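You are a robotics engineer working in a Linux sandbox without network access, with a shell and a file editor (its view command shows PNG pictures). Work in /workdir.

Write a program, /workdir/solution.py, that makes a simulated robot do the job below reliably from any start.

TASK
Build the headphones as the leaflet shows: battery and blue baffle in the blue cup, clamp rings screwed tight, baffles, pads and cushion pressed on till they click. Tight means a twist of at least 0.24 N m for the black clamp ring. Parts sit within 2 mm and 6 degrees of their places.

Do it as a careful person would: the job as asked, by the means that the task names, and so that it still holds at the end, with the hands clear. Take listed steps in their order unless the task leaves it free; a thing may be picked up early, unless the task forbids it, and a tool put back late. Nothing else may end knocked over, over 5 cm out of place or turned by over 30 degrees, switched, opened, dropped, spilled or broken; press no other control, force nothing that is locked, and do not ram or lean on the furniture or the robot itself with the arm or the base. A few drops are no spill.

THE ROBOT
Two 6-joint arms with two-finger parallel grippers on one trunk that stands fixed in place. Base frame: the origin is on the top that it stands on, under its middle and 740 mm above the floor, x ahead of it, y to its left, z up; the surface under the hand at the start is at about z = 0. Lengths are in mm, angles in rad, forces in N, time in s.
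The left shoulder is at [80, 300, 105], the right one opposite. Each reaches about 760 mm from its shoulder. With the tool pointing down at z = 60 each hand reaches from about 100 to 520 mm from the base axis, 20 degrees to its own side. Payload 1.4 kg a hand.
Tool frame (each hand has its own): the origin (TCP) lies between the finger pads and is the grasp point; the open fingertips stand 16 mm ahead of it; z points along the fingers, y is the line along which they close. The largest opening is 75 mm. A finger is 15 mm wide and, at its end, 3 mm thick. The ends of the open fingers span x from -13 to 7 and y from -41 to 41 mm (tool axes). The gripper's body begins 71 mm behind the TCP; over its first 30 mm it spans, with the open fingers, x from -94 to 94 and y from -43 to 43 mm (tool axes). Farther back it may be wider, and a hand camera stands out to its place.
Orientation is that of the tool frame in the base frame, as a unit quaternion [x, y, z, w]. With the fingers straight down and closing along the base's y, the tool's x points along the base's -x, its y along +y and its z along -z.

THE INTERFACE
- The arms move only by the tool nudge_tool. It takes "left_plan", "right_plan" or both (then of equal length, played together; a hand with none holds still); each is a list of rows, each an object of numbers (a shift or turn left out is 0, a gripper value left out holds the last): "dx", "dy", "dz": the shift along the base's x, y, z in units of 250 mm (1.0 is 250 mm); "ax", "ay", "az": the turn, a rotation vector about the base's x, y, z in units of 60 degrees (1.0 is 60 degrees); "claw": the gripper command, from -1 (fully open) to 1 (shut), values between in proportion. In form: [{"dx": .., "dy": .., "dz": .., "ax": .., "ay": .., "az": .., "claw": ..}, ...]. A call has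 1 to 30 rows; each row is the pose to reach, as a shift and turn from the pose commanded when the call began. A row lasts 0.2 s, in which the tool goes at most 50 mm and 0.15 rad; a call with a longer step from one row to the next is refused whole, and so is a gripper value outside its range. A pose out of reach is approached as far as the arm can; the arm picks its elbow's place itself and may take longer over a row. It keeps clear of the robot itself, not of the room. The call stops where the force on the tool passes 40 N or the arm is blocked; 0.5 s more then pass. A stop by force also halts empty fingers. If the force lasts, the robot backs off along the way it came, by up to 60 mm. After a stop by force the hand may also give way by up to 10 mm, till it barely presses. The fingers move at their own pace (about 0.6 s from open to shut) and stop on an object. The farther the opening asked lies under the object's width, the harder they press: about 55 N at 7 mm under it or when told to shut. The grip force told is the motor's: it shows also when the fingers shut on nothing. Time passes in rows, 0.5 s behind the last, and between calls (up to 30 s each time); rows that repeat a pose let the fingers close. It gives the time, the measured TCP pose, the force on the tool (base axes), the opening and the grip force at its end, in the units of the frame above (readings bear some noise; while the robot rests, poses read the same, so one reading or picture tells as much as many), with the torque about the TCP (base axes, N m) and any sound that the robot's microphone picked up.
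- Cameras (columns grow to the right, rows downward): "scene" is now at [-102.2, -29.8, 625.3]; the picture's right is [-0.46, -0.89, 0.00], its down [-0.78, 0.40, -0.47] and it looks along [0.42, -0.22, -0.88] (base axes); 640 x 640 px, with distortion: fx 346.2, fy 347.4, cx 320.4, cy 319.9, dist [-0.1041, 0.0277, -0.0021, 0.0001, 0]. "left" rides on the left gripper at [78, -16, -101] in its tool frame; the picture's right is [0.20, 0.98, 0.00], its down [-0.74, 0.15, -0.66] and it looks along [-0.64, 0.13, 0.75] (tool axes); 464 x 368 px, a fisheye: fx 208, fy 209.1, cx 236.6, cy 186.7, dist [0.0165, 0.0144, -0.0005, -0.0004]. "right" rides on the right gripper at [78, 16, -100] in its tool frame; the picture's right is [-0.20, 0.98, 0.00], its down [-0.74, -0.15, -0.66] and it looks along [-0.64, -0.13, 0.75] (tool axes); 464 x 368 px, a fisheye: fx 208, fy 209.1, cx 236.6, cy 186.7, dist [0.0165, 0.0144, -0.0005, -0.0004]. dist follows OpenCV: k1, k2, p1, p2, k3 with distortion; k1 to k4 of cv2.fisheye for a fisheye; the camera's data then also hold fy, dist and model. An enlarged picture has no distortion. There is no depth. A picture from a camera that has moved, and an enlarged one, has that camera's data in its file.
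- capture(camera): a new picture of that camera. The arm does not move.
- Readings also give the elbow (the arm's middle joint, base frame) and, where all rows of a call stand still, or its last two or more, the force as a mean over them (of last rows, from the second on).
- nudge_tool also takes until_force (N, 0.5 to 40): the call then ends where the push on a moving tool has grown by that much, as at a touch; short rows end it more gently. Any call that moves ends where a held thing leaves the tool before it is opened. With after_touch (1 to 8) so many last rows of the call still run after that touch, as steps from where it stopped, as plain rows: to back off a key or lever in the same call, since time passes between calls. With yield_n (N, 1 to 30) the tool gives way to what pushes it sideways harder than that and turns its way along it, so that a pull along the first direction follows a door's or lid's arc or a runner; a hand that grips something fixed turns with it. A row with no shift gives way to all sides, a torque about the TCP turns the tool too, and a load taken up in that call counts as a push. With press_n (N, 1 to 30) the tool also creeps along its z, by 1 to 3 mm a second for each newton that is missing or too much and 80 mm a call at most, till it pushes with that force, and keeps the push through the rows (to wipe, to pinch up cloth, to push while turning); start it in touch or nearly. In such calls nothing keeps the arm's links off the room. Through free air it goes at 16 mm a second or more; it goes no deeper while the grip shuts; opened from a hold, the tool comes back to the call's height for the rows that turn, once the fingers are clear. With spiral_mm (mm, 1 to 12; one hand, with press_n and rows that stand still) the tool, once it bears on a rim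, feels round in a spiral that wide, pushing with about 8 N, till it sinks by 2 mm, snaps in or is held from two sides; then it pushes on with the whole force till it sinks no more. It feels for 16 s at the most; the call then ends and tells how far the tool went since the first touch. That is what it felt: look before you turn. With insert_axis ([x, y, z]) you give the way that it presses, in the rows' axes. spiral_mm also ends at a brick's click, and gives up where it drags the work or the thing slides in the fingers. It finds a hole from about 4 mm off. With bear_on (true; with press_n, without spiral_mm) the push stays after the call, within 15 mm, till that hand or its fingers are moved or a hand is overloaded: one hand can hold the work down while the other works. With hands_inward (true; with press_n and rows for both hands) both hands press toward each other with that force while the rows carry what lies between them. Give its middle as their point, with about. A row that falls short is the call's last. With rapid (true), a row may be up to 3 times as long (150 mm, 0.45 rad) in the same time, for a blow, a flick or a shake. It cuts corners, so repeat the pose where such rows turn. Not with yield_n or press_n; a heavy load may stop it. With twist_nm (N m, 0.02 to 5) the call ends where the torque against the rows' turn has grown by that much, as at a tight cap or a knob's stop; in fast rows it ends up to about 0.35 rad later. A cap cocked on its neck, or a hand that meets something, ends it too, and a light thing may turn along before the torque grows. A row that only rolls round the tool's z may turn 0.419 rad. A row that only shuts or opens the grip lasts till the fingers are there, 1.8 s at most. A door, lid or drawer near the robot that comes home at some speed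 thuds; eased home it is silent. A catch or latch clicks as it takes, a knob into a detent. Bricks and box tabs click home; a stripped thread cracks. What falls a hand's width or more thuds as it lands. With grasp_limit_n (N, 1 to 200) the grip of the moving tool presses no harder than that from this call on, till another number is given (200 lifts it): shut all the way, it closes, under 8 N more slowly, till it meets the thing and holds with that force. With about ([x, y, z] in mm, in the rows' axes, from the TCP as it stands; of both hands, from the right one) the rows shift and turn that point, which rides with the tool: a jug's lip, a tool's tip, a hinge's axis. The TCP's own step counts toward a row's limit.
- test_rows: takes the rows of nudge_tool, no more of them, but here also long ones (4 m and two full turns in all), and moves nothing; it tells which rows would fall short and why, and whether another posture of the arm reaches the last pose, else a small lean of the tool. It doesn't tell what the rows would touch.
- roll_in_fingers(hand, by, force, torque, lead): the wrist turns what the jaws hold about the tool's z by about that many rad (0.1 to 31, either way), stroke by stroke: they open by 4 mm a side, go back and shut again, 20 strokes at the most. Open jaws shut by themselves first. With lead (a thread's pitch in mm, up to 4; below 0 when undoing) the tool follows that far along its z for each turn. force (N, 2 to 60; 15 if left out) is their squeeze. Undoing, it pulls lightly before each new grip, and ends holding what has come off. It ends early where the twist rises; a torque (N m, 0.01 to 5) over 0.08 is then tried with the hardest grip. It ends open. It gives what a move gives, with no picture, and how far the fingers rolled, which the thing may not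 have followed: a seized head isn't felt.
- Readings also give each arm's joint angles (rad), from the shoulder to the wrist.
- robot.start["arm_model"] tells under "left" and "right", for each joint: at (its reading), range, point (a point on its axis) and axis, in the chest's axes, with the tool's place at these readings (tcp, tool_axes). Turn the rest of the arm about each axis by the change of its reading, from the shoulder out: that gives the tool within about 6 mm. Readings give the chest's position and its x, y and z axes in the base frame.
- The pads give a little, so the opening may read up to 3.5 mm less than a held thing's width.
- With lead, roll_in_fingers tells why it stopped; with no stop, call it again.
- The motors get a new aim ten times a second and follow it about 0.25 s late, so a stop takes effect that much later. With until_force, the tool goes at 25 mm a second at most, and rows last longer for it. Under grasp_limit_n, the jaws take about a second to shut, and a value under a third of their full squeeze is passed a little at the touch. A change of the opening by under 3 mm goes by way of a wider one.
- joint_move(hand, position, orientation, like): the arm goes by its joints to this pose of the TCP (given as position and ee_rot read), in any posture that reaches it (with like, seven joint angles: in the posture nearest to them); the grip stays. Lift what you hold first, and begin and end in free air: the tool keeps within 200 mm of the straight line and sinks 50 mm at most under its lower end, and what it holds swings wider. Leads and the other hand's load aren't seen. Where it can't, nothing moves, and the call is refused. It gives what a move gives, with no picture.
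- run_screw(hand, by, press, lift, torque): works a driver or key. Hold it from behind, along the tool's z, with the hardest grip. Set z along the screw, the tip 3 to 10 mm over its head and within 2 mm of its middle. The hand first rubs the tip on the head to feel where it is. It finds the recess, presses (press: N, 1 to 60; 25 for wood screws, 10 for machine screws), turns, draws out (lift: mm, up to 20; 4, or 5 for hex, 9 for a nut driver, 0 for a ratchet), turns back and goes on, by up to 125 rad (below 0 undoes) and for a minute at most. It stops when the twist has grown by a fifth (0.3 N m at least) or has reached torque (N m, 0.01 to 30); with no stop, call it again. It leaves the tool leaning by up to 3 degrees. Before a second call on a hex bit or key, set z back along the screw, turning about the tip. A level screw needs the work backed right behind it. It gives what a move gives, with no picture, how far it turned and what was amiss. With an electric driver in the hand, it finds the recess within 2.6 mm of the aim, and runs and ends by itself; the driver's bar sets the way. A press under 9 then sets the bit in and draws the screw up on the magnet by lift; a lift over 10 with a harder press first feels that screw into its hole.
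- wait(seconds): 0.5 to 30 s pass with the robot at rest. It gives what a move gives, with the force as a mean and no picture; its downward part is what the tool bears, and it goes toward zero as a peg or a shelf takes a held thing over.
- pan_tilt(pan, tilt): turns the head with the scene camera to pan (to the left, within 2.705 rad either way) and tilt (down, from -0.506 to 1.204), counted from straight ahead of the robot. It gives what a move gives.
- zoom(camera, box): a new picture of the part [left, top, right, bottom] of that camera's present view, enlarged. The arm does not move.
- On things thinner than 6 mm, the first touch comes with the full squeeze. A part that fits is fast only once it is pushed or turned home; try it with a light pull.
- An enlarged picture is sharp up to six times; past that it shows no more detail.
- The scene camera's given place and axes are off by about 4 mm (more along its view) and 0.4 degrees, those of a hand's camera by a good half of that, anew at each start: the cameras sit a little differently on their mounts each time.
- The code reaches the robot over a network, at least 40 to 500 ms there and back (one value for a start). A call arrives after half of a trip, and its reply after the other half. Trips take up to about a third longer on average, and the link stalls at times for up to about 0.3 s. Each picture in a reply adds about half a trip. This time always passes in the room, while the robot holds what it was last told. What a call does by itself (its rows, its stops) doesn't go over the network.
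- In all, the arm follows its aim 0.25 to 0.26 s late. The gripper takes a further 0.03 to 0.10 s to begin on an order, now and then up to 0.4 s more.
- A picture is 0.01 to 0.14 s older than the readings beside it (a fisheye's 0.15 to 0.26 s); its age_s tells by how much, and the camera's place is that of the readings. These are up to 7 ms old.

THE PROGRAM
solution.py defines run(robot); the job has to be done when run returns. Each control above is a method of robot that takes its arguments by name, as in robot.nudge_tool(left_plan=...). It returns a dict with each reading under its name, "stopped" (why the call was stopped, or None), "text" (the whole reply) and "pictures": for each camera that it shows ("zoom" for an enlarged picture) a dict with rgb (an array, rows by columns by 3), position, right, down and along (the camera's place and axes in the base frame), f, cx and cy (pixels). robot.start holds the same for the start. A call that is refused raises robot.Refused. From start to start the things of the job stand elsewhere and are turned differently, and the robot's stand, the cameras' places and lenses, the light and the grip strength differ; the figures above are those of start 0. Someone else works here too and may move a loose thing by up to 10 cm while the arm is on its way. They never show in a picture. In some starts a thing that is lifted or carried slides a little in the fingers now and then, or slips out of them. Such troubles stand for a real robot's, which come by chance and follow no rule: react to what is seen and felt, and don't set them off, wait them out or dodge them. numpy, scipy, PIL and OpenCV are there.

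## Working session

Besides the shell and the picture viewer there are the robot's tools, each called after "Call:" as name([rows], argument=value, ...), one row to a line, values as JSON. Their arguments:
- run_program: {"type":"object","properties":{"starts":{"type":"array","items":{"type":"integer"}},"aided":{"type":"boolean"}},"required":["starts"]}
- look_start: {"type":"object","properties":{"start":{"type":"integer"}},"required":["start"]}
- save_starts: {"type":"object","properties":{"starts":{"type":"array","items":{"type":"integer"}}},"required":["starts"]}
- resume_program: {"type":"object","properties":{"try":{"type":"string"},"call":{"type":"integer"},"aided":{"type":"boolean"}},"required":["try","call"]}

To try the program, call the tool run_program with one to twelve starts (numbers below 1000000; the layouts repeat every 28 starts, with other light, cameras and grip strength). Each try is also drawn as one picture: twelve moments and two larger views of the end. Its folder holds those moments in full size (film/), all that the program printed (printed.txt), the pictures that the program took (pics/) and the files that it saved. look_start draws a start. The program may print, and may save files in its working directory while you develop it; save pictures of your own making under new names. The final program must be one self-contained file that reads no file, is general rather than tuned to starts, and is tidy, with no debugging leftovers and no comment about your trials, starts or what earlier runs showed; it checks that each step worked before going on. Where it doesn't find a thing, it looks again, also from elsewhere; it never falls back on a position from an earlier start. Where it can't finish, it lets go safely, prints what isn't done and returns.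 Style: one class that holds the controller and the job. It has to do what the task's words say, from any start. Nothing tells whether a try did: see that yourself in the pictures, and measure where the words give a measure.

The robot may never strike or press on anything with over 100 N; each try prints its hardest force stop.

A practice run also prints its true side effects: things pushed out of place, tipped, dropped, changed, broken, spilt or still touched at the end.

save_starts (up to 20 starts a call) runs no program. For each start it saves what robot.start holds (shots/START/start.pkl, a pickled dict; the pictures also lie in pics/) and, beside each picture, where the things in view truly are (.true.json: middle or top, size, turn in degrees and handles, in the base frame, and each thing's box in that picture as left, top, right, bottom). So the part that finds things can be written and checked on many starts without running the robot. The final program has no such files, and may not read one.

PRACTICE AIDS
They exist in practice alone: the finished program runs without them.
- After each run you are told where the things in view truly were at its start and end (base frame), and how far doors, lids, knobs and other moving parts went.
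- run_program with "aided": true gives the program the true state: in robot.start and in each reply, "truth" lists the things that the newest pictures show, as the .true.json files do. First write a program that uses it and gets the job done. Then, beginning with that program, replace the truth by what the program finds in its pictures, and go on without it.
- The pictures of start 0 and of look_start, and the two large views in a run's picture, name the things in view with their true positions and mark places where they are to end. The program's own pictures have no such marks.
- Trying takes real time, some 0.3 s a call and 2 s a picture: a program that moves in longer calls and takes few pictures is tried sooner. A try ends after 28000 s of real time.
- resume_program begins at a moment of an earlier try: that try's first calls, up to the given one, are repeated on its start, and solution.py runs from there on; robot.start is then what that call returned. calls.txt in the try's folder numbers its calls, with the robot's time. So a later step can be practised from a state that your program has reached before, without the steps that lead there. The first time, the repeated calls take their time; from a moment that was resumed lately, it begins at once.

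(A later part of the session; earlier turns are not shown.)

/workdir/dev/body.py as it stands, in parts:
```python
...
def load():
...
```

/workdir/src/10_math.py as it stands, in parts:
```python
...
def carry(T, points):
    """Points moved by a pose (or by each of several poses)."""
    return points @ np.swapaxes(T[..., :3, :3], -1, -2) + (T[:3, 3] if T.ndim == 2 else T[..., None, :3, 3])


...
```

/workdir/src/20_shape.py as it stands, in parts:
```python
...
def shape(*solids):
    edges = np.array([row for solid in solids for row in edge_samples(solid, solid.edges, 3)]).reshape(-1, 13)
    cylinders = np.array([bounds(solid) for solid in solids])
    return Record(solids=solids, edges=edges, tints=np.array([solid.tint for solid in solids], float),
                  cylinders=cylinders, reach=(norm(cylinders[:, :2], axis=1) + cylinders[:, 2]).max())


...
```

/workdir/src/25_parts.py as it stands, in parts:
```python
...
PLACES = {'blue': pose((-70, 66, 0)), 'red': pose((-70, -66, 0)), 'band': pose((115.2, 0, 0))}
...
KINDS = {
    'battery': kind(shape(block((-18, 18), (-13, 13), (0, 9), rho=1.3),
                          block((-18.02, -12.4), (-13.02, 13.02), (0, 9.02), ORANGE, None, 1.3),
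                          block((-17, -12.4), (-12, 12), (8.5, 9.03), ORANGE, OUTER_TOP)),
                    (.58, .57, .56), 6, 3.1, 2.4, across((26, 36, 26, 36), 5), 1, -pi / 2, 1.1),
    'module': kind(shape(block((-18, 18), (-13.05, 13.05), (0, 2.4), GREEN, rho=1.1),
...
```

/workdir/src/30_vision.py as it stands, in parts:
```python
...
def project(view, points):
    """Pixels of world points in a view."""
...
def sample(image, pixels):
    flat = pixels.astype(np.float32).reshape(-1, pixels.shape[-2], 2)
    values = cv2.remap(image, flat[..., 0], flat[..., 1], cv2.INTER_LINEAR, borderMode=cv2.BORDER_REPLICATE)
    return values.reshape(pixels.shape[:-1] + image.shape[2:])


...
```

View /tmp/a.png

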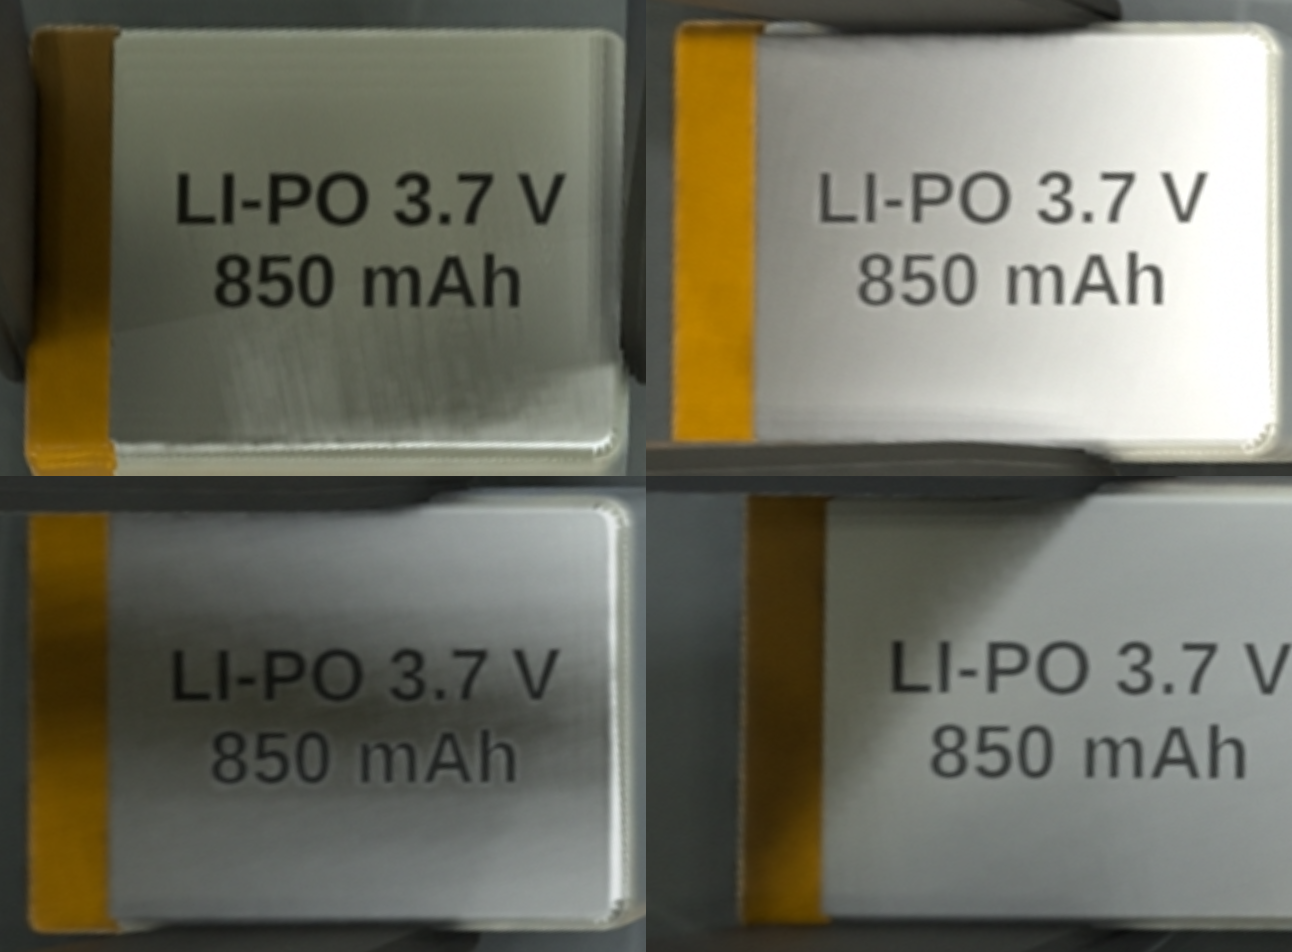

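```bash
cd /workdir; export PYTHONPATH=$PYTHONPATH:dev; cat > /tmp/t.py <<'EOF'
from lab import *
K=KINDS['battery']; VS=pickle.load(open('dev/bat.pkl','rb')); S=20
x,y=np.meshgrid(np.arange(-19,19,1/S),np.arange(14,-14,-1/S)); P=np.stack([x,y,0*x+9],-1)
def rect(v,T):
    g=np.log(sample(v.raw.astype(np.float32),project(v,carry(T,P))).mean(-1)+10); return cv2.GaussianBlur(g,(0,0),1.5)-cv2.GaussianBlur(g,(0,0),18)
ref=[v for v in VS if v.n==113 and v.fn=='lift'][0]; R=rect(ref,ref.found)
box=(slice(14*S-110,14*S+110),slice(19*S-200,19*S+310)); M=R[box]
def align(g,M):
    c=cv2.matchTemplate(g,M,cv2.TM_CCOEFF_NORMED); j,i=np.unravel_index(c.argmax(),c.shape); W=np.array([[1,0,i],[0,1,j]],np.float32)
    cc,W=cv2.findTransformECC(M,g,W,cv2.MOTION_AFFINE,(3,100,1e-6),None,5); return cc,W
acc=[]
for v in VS:
    if v.fn=='lift':
        try: g=rect(v,v.found); cc,W=align(g,M)
        except cv2.error: continue
        if cc>.85: a=cv2.warpAffine(g,W,M.shape[::-1],flags=cv2.INTER_LINEAR|cv2.WARP_INVERSE_MAP); acc.append(a/a.std())
M=np.mean(acc,0).astype(np.float32); print(len(acc)); Ws=[]
for v in VS:
    if v.fn=='watch' and v.opening>60 and hasattr(v,'frame') and v.t['centre'][2]==20 and v.t['tilt']==0:
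        T=v.frame@PLACES['blue']@K.seat; cc,W=align(rect(v,T),M); c=W@[255,110,1]; Ws.append(W)
        print(v.n,v.i,'%.2f'%cc,W[:,:2].ravel().round(3).tolist(),np.round([c[0]/S-19,14-c[1]/S],2))
W=np.median(Ws,0); print(W); pickle.dump((M,W),open('/tmp/m.pkl','wb'))
EOF
python3 /tmp/t.py
```

```text
13
113 95 0.95 [1.0069999694824219, 0.004999999888241291, 0.010999999940395355, 1.003000020980835] [2.66 0.17]
114 84 0.68 [1.0069999694824219, 0.014999999664723873, 0.0010000000474974513, 0.9990000128746033] [ 2.85 -0.32]
115 90 0.94 [1.0069999694824219, 0.009999999776482582, 0.004000000189989805, 1.0010000467300415] [2.77 0.38]
116 85 0.93 [1.0069999694824219, 0.012000000104308128, 0.004000000189989805, 1.0019999742507935] [2.22 0.45]
118 80 0.92 [1.0069999694824219, 0.0020000000949949026, 0.013000000268220901, 1.0019999742507935] [2.33 0.22]
122 80 0.92 [1.0049999952316284, 0.019999999552965164, -0.006000000052154064, 0.9980000257492065] [ 2.98 -0.16]
125 101 0.92 [1.0069999694824219, 0.00800000037997961, 0.00800000037997961, 1.0019999742507935] [2.48 0.23]
128 104 0.94 [1.0049999952316284, 0.010999999940395355, 0.006000000052154064, 0.9990000128746033] [ 2.76 -0.1 ]
136 85 0.91 [1.0049999952316284, 0.019999999552965164, -0.004000000189989805, 0.9980000257492065] [2.51 0.37]
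[[  1.01   0.01 175.89]
 [  0.     1.   163.49]]
```

```bash
cd /workdir && wc -l src/*.py && cat src/10_math.py src/20_shape.py src/25_parts.py
```

```text
   90 src/10_math.py
   86 src/20_shape.py
  196 src/25_parts.py
  198 src/30_vision.py
   59 src/40_kin.py
  191 src/50_arm.py
  274 src/60_plan.py
  177 src/70_look.py
  130 src/80_find.py
  307 src/90_job.py
 1708 total
"""Builds the headphones of the leaflet with two arms, guided by the head camera and the hand cameras.

Every part is described by a few solids.  Fitting their outlines to a picture gives its pose.  The fixed cups
calibrate the arms, so all motion is planned in true poses.  Lengths are in mm, angles in rad.
"""
from itertools import product
from types import SimpleNamespace as Record

import cv2
import numpy as np
from numpy import pi
from numpy.linalg import inv, norm
from scipy.spatial.transform import Rotation


# ---------------------------------------------------------------- poses

def pose(shift=(0, 0, 0), turn=(0, 0, 0)):
    """4x4 pose from a shift and a rotation vector."""
    T = np.eye(4)
    T[:3, :3] = cv2.Rodrigues(np.array(turn, float))[0]
    T[:3, 3] = shift
    return T


def axes_pose(origin, axes):
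    """4x4 pose from an origin and three nearly orthogonal axes."""
    u, _, v = np.linalg.svd(np.array(axes, float).T)
    T = pose(origin)
    T[:3, :3] = u @ v
    return T


def twist(T):
    """Shift and rotation vector of poses, as six numbers each."""
    sine = (T[..., [2, 0, 1], [1, 2, 0]] - T[..., [1, 2, 0], [2, 0, 1]]) / 2
    cosine = (T[..., 0, 0] + T[..., 1, 1] + T[..., 2, 2] - 1) / 2
    return np.concatenate([T[..., :3, 3], unit(sine) * np.arctan2(norm(sine, axis=-1), cosine)[..., None]], -1)


def change(old, new):
    """Shift and turn, in the base's axes, that take one pose to another."""
    step = twist(new @ inv(old))
    step[..., :3] = new[..., :3, 3] - old[..., :3, 3]
    return step


def moved(T, step):
    """The pose after such a shift and turn."""
    return pose(T[:3, 3] + step[:3], step[3:]) @ pose(-T[:3, 3]) @ T


def yaw(angle):
    return pose(turn=(0, 0, angle))


def tilt(T):
    """Angle of the z axes of poses from upright."""
    return np.arccos(np.clip(T[..., 2, 2], -1, 1))


def carry(T, points):
    """Points moved by a pose (or by each of several poses)."""
    return points @ np.swapaxes(T[..., :3, :3], -1, -2) + (T[:3, 3] if T.ndim == 2 else T[..., None, :3, 3])


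def unit(v):
    return v / (norm(v, axis=-1, keepdims=True) + 1e-12)


def dot(a, b):
    return (a * b).sum(-1)


def nearest(a, b):
    """Least distance between two sets of points (or between each pair of such sets)."""
    squares = dot(a, a)[..., None] + dot(b, b)[..., None, :] - 2 * a @ np.swapaxes(b, -1, -2)
    return np.sqrt(abs(squares.min((-1, -2))))


def grid(low, high):
    """Level points, 4 mm apart, between two corners."""
    return np.mgrid[low[0]:high[0]:4., low[1]:high[1]:4., 0:1].reshape(3, -1).T


def spread(*sigmas):
    """Covariance of independent errors."""
    return np.diag(np.square(np.array(sigmas, float)))


# ---------------------------------------------------------------- shapes

ALL, TOP, OUTER, INNER_TOP, OUTER_TOP = (0, 0, 0), (0, 0, 1), (1, 0, 0), (-1, 0, 1), (1, 0, 1)


def block(x, y, z, tint=(0, 0, 0), edges=ALL, rho=0.):
    """A solid box with its edges rounded by rho.  edges names the faces whose edges show (None: no edge does)."""
    return Record(round=False, at=(0, 0), box=np.array([x, y, z], float), tint=tint, rho=rho, edges=edges)


def hoop(r, z, tint=(0, 0, 0), edges=ALL, rho=0., span=pi, at=(0, 0)):
    """A solid ring (a disc if r is one number), or an arc of +-span of one, round the upright axis through at."""
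    r = r if np.ndim(r) else (-r, r)
    return Record(round=True, at=at, box=np.array([r, (-span, span), z], float), tint=tint, rho=rho, edges=edges)


def edge_samples(solid, edges, pitch):
    """Rows of (point, tangent, the two face normals, rounding) along those edges of a solid."""
    middle, half = solid.box.mean(1), np.diff(solid.box)[:, 0] / 2
    scale = np.array([1, solid.box[0, 1] if solid.round else 1, 1])
    closed = solid.round and half[1] >= pi
    core = np.maximum(half - solid.rho / scale * [1, not closed, 1], 0)
    for along in [1] if closed else range(3):
        a, b = [k for k in range(3) if k != along]
        count = int(np.ceil(2 * core[along] * scale[along] / pitch - .01))
        for sa, sb in (-1, -1), (-1, 1), (1, -1), (1, 1):
            corner = np.zeros(3)
            corner[[a, b]] = sa, sb
            if edges is None or corner @ edges < np.abs(edges).sum():
                continue
            points = np.tile(middle + corner * core, (count, 1))
            points[:, along] += core[along] * ((2 * np.arange(count) + 1) / max(count, 1) - 1)
            for u, v, z in points:
                if solid.round and u <= 0:
                    continue
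                c, s = (np.cos(v), np.sin(v)) if solid.round else (1, 0)
                frame = np.array([[c, s, 0], [-s, c, 0], [0, 0, 1]])
                point = [solid.at[0] + u * c, solid.at[1] + u * s, z] if solid.round else [u, v, z]
                yield np.r_[point, frame[along], sa * frame[a], sb * frame[b], solid.rho]


def bounds(solid):
    """x, y, radius and top of an upright cylinder round a solid."""
    if solid.round:
        return *solid.at, solid.box[0, 1], solid.box[2, 1]
    return *solid.box.mean(1)[:2], norm(np.diff(solid.box)[:2]) / 2, solid.box[2, 1]


def shape(*solids):
    edges = np.array([row for solid in solids for row in edge_samples(solid, solid.edges, 3)]).reshape(-1, 13)
    cylinders = np.array([bounds(solid) for solid in solids])
    return Record(solids=solids, edges=edges, tints=np.array([solid.tint for solid in solids], float),
                  cylinders=cylinders, reach=(norm(cylinders[:, :2], axis=1) + cylinders[:, 2]).max())


def skin(model):
    """Points all over the edges of a shape."""
    rows = np.array([row for solid in model.solids for row in edge_samples(solid, ALL, 5)])
    return np.unique(np.vstack([rows[:, :3] + rows[:, 12:] * face for face in (rows[:, 6:9], rows[:, 9:12])]), axis=0)


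def shifted(model, shift, with_edges=True):
    """The solids of a shape made of hoops, set elsewhere."""
    return [Record(**{**vars(solid), 'at': tuple((solid.at + shift[:2]).tolist()),
                      'box': solid.box + [[0], [0], [shift[2]]], 'edges': solid.edges if with_edges else None})
            for solid in model.solids]


def distances(model, points):
    """Signed distance of the points from each solid of a shape (first axis: the solids)."""
    px, py, z = np.moveaxis(points, -1, 0).astype(np.float32)
    out = []
    for solid in model.solids:
        x, y = px - solid.at[0], py - solid.at[1]
        r = np.sqrt(x * x + y * y)
        (mu, mv, mz), (hu, hv, hz) = solid.box.mean(1).tolist(), (np.diff(solid.box)[:, 0] / 2).tolist()
        gaps = [abs((r if solid.round else x) - mu) - hu, abs(z - mz) - hz]
        if not solid.round:
            gaps.append(abs(y - mv) - hv)
        elif hv < pi:
            gaps.append((abs(np.arctan2(y, x)) - hv) * r)
        gaps = np.array(gaps) + np.float32(solid.rho)
        out.append(np.sqrt((np.maximum(gaps, 0) ** 2).sum(0)) + np.minimum(gaps.max(0), 0) - solid.rho)
    return np.array(out)


# ---------------------------------------------------------------- the kit, the board and the hand

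BROWN, GOLD, GREEN, ORANGE = (1, 0, -1), (.5, .5, -1), (-1, 1, 0), (1, .3, -1.3)
WHITE, BLACK, GREY = (.6, .6, .6), (-.6, -.6, -.6), (0, 0, 0)
TINT = {'blue': (-1, 0, 1), 'red': (1, -.5, -.5)}

# The places where parts go, from the middle of the headphone frame on top of the board.
PLACES = {'blue': pose((-70, 66, 0)), 'red': pose((-70, -66, 0)), 'band': pose((115.2, 0, 0))}
BOARD_TOP = 12
OVER = np.array([0, 0, 25.])                                # the point of a place that a camera is aimed at
ROUND = 24                                                  # the turns of a round part that are tried


def cup_shape(tint):
    return shape(hoop((37, 39.9), (21.6, 22.2), tint, TOP), hoop((37.1, 44), (3, 21.5), BLACK, None),
                 hoop((40, 41.9), (21, 30), BLACK, None), hoop((41.2, 41.9), (21, 31), BLACK, OUTER_TOP),
                 hoop((41.9, 43), (25, 31), WHITE, None), hoop((42, 46.05), (17, 25.6), WHITE, OUTER_TOP),
                 hoop((45, 46.1), (20, 23.6), tint, (1, 0, -1)), hoop(38, (0, 3.1), BLACK, None))


def baffle_shape(tint):
    return shape(hoop((19, 40), (1.3, 3.2), tint, OUTER), hoop((20.45, 23.5), (2, 10.1), tint, TOP),
                 hoop((17.95, 21), (.1, 8), tint, (-1, 0, 0)))


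def frame_shape(models):
    return shape(*[solid for place in PLACES for solid in shifted(models[place], PLACES[place][:3, 3])])


BARE = {'blue': cup_shape(TINT['blue']), 'red': cup_shape(TINT['red']),
        'band': shape(hoop((78.3, 82.1), (0, 27.8), WHITE, TOP, span=1.2, at=(-80.3, 0)))}
CLAMP = [hoop((17.5, 26.2), (40.2, 42.2), BLACK, (-1, 0, 0)), hoop(17.45, (38, 40.25), WHITE, None)]
POCKET = shape(*[block((x - .9, x + .9), (-20.3, 20.3), (3, 5.5), edges=None) for x in (-14.4, 14.4)],
               *[block((-15.3, 15.3), (y - .9, y + .9), (3, 5.5), edges=None) for y in (-19.4, 19.4)],
               *[hoop(2, (3, 18), edges=None, at=(x, y)) for x in (-18, 18) for y in (-18, 18)])
GROUND = shape(block((-168, 152), (-400, 400), (-12, 0), edges=None),
               *[hoop(22.5, (-12, 4), edges=None, at=(-50, y)) for y in (-288, 288)])
FIXTURES = shape(*[hoop((46, 62), (0, 22), edges=None, at=(-70, y)) for y in (-66, 66)],
                 *[block((-24, 62), (y - 12, y + 12), (0, 28), edges=None) for y in (-72, 72)],
                 *[hoop(24, (0, 8), edges=None, at=(-130, y)) for y in (-280, 280)],
                 block((127, 134), (-336, -304), (0, 6), edges=None))
ROOM = shape(block((-900, 900), (-900, -600), (-12, 900), edges=None),
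             block((-20, 900), (645, 900), (-12, 900), edges=None))
TRUNK = shape(*[block((34, 86), (y - 99, y + 99), (-99, 59), edges=None) for y in (-300, 300)],
              block((-150, 30), (-30, 30), (-9, 600), edges=None))
LEAFLET, LEAFLET_AT = shape(block((0, 99), (-214, 214), (0, 300), edges=None)), pose((173, 0, -12), (0, .47, 0))


def kind(model, colour, girth, seat, entry, grips, symmetry=ROUND, seat_yaw=0., play=1.7, clicks=False, leans=None,
         proud=0.):
    """colour: its logarithm against the board's, girth mm from the middle; seat: the height of its place over the
    board; entry: how far above that it meets the rim it has to pass; grips: (pose of the point between the
    fingertips, whose y they close along; width gripped); symmetry: in how many turns it is the same; play: how far
    aside it may sit; leans: the angles about its y at which it lies still, each with the angle at which to let it go
    so that it rights itself by a step; proud: how far it is screwed down."""
    points = skin(model)
    low, high = points.min(0), points.max(0)
    return Record(model=model, colour=np.array(colour), girth=girth, seat=pose((0, 0, seat), (0, 0, seat_yaw)),
                  entry=entry, grips=grips, symmetry=symmetry, clicks=clicks, leans=leans or {0: 0}, skin=points,
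                  middle=(low + high) / 2, radius=(high - low)[:2].max() / 2, slim=(high - low)[:2].min() / 2,
                  height=high[2], play=play, proud=proud)


def symmetries(kind):
    return np.array([yaw(2 * pi * k / kind.symmetry) for k in range(kind.symmetry)])


def aligned(kind, T, other):
    """Of the poses in which a part is the same as in T, that nearest to another pose."""
    R, step = inv(T) @ other, 2 * pi / kind.symmetry
    angle = np.arctan2(R[1, 0] - R[0, 1], R[0, 0] + R[1, 1])
    return T @ yaw(angle if kind.symmetry == ROUND else round(angle / step) * step)


def nearest_lean(kind, T):
    """The lean of a part at rest that is nearest to a pose, and how near."""
    gap, lean = min((tilt(T @ pose(turn=(0, -lean, 0))), lean) for lean in kind.leans)
    return lean, gap


def middle(part):
    return carry(part.pose, part.kind.middle)


def across(widths, height):
    """Grips through the middle of a part: along its y, then each a quarter turn on."""
    return [(pose((0, 0, height)) @ yaw(k * pi / 2), width) for k, width in enumerate(widths)]


def mid_arc(radius, height, side, width):
    """Grips from one side at the middle of the cushion's arc; anywhere else it would swing in the fingers."""
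    return [(pose((radius - 80.3, 0, height), (0, side, 0)) @ yaw(turn), width) for turn in (pi / 2, -pi / 2)]


ARC = dict(span=.584, at=(-80.3, 0))
KINDS = {
    'battery': kind(shape(block((-18, 18), (-13, 13), (0, 9), rho=1.3),
                          block((-18.02, -12.4), (-13.02, 13.02), (0, 9.02), ORANGE, None, 1.3),
                          block((-17, -12.4), (-12, 12), (8.5, 9.03), ORANGE, OUTER_TOP)),
                    (.58, .57, .56), 6, 3.1, 2.4, across((26, 36, 26, 36), 5), 1, -pi / 2, 1.1),
    'module': kind(shape(block((-18, 18), (-13.05, 13.05), (0, 2.4), GREEN, rho=1.1),
                         block((-12, 12), (-12, 12), (1.4, 9.2), GOLD, rho=1.1)),
                   (.36, .18, -.57), 7, 3.1, 2.4, across((24, 24), 5.2), 2, -pi / 2, 1.1),
    'felt': kind(shape(hoop(22, (0, 7.8), GOLD, rho=1.1)), (.58, .5, .19), 12, 12.1, 6, across([44], 3)),
    'blue baffle': kind(baffle_shape(TINT['blue']), (-.5, -.11, .34), 26, 22.2, 9, across([47], 4.8), clicks=True),
    'red baffle': kind(baffle_shape(TINT['red']), (.4, -.6, -.72), 26, 22.2, 9, across([47], 4.8), clicks=True),
    'driver': kind(shape(hoop(18.25, (9, 14.3), GOLD, TOP), hoop((18.35, 19.4), (9, 15.45), GREY, INNER_TOP, .2),
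                         hoop((18.27, 20), (6.3, 14), GREY, None), hoop(15, (0, 9), GOLD, None)),
                   (.27, .01, -.85), 10, 23.6, 3, across([40], 11)),
    'grille': kind(shape(hoop(22.1, (0, 5.3))), (.37, .34, .27), 12, 34.9, 5, across([45], 0) + across([45], 1.3)),
    'ring': kind(shape(hoop((24, 26.8), (0, 14.2), edges=(1, 0, -1)), hoop((17.5, 26.2), (14, 15.1), edges=TOP)),
                 (-.9, -.9, -.93), 22, 27.1, 13, across([54], 5), play=2.5, proud=3.4),
    'pad': kind(shape(hoop((29.2, 47.15), (5.8, 29.7), BROWN, rho=7.6), hoop((38, 45.7), (7.7, 16), BROWN, None),
                      hoop((43.5, 45.8), (0, 7.7), edges=OUTER)),
                (.12, -.28, -.61), 38, 26, 7, [(pose((0, y, 18.5)), 19) for y in (38.2, -38.2)], clicks=True),
    'cushion': kind(shape(hoop((67.3, 78.2), (0, 30.5), BROWN, rho=2.6, **ARC),
                          hoop((83.5, 86.5), (7.9, 31), BROWN, rho=1.2, **ARC),
                          hoop((76.5, 86.45), (28.3, 31), BROWN, rho=1.1, **ARC)),
                    (.01, -.38, -.73), 7, 0, 20, mid_arc(76.9, 19, 0, 20) + mid_arc(76.9, 18, pi, 20)
                    + mid_arc(73.1, 15.5, -pi / 2, 31) + mid_arc(71.5, 15.5, pi / 2, 31),
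                    1, clicks=True, leans={0: 0, .73: 0, pi / 2: .96, -pi / 2: -.5, pi: 2.2}),
}

CUP = Record(colour=np.full(3, -1.2), girth=27, radius=52)
TABLE = np.array([.45, .42, .33])                           # its colour against the board's

STEPS = [('battery', 'blue'), ('module', 'red'), ('felt', 'red'), ('felt', 'blue'), ('blue baffle', 'blue'),
         ('red baffle', 'red'), ('driver', 'red'), ('driver', 'blue'), ('grille', 'blue'), ('grille', 'red'),
         ('ring', 'red'), ('screw', 'red'), ('ring', 'blue'), ('screw', 'blue'), ('pad', 'blue'), ('pad', 'red'),
         ('cushion', 'band')]
RUN_TWIST, PROOF_TWIST = .4, .35                            # N m; both well over the 0.24 that is tight

TIP = np.array([.5, 0, 16])                                 # the middle between the fingertips, in tool axes
RISE = 40                                                   # from how far above a grip is approached
HOPELESS = 100
DETOURS = sorted(product((0, 50, 100, 160, -80, -160), (0, 70, 140, -40), (0, -110, 110)), key=norm)
HAND_BODY = np.array([*product((-90, -40, 15), (-43, 0, 43), (-71, -100)), *product((62, 96), (-28, 28), (-85, -148)),
                      *product((-74, -14), (-30, 30), (-150, -200, -260))], float)
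# The open right hand as balls: x, y, z, radius, and how far each moves in y while the fingers shut.
HAND_BALLS = np.array([(-1, 37, -4, 21, -37), (1, -39, -1, 17, 37), (-37, 45, -43, 24, -19), (4, 61, -53, 13, -19),
                       (-3, -55, -53, 21, 19), (-82, 60, -67, 18, 0), (-75, -53, -68, 26, 0), (-31, -13, -97, 52, 0),
                       (67, 17, -114, 27, 0), (85, 19, -135, 27, 0)], float)
TIP_OUTLINE = np.array([(5.9, 6, -1.3), (5.95, 2.9, 15.7), (5.95, 0, 15.7), (-4.85, 0, 15.7), (-16.5, 0, 2.7)])


def claw(opening):
    return float(1 - np.clip(opening, 0, 75) / 37.5)


def grip_pose(grip, pitch):
    """Pose of the tool at a grip, leaning by pitch about the closing line.  The fingers' lowest corner is at the
    grip's height, and near its middle."""
    aside = np.clip(8 * pitch, -3, 3)
    return grip @ pose((0, 0, (5.5 - abs(aside)) * abs(np.sin(pitch))), (0, pi - pitch, 0)) @ pose(-TIP - [aside, 0, 0])


def backed_off(T, distance):
    """Tool poses moved up, square to the closing line."""
    T = T.copy()
    T[..., :3, 3] += distance * unit([0, 0, 1] - T[..., :3, 1] * T[..., 2:3, 1])
    return T


def finger_section(h):
    """A finger's range in x, and its thickness, h above its tip."""
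    return -5 - .88 * h, 6 + .12 * h, np.maximum(3 + .18 * h, .5 * h - 2.5)


def hand_distance(points, opening):
    """About the distance of points, given in tool axes, from the fingers and the gripper's body."""
    x, y, h = points[..., 0], abs(points[..., 1]) - opening / 2, TIP[2] - points[..., 2]
    back, front, thickness = finger_section(h)
    fingers = np.max([(back - x) * .75, x - front, -y, y - thickness, -h], 0)
    return np.minimum(fingers, np.maximum(75 - h, x - 15))


def hand_points(opening):
    """Points on the fingers, the gripper's body, the camera and the wrist, in tool axes."""
    points = list(product((-90, -40, 15), (-opening / 2 - 25, opening / 2 + 25), [-60]))
    for h in 0, 3, 7, 12, 18, 26, 36, 50:
        back, front, thickness = finger_section(h)
        points += [(x, side * (opening / 2 + y), TIP[2] - h) for x in np.linspace(back, front, 3 + h // 8)
                   for y in (0, thickness) for side in (1, -1)]
    return np.vstack([points, HAND_BODY])


def tip_outline(opening):
    """Outline rows of both fingertips, in tool axes."""
    rows = []
    for side in 1, -1:
        corners = (TIP_OUTLINE + [0, opening / 2, 0]) * [1, side, 1]
        for a, b, count in zip(corners[:-1], corners[1:], (14, 3, 8, 12)):
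            rows += [np.r_[p, unit(a - b) * side, unit(np.array(BLACK))] for p in np.linspace(a, b, count + 2)[1:-1]]
    return np.array(rows)
```

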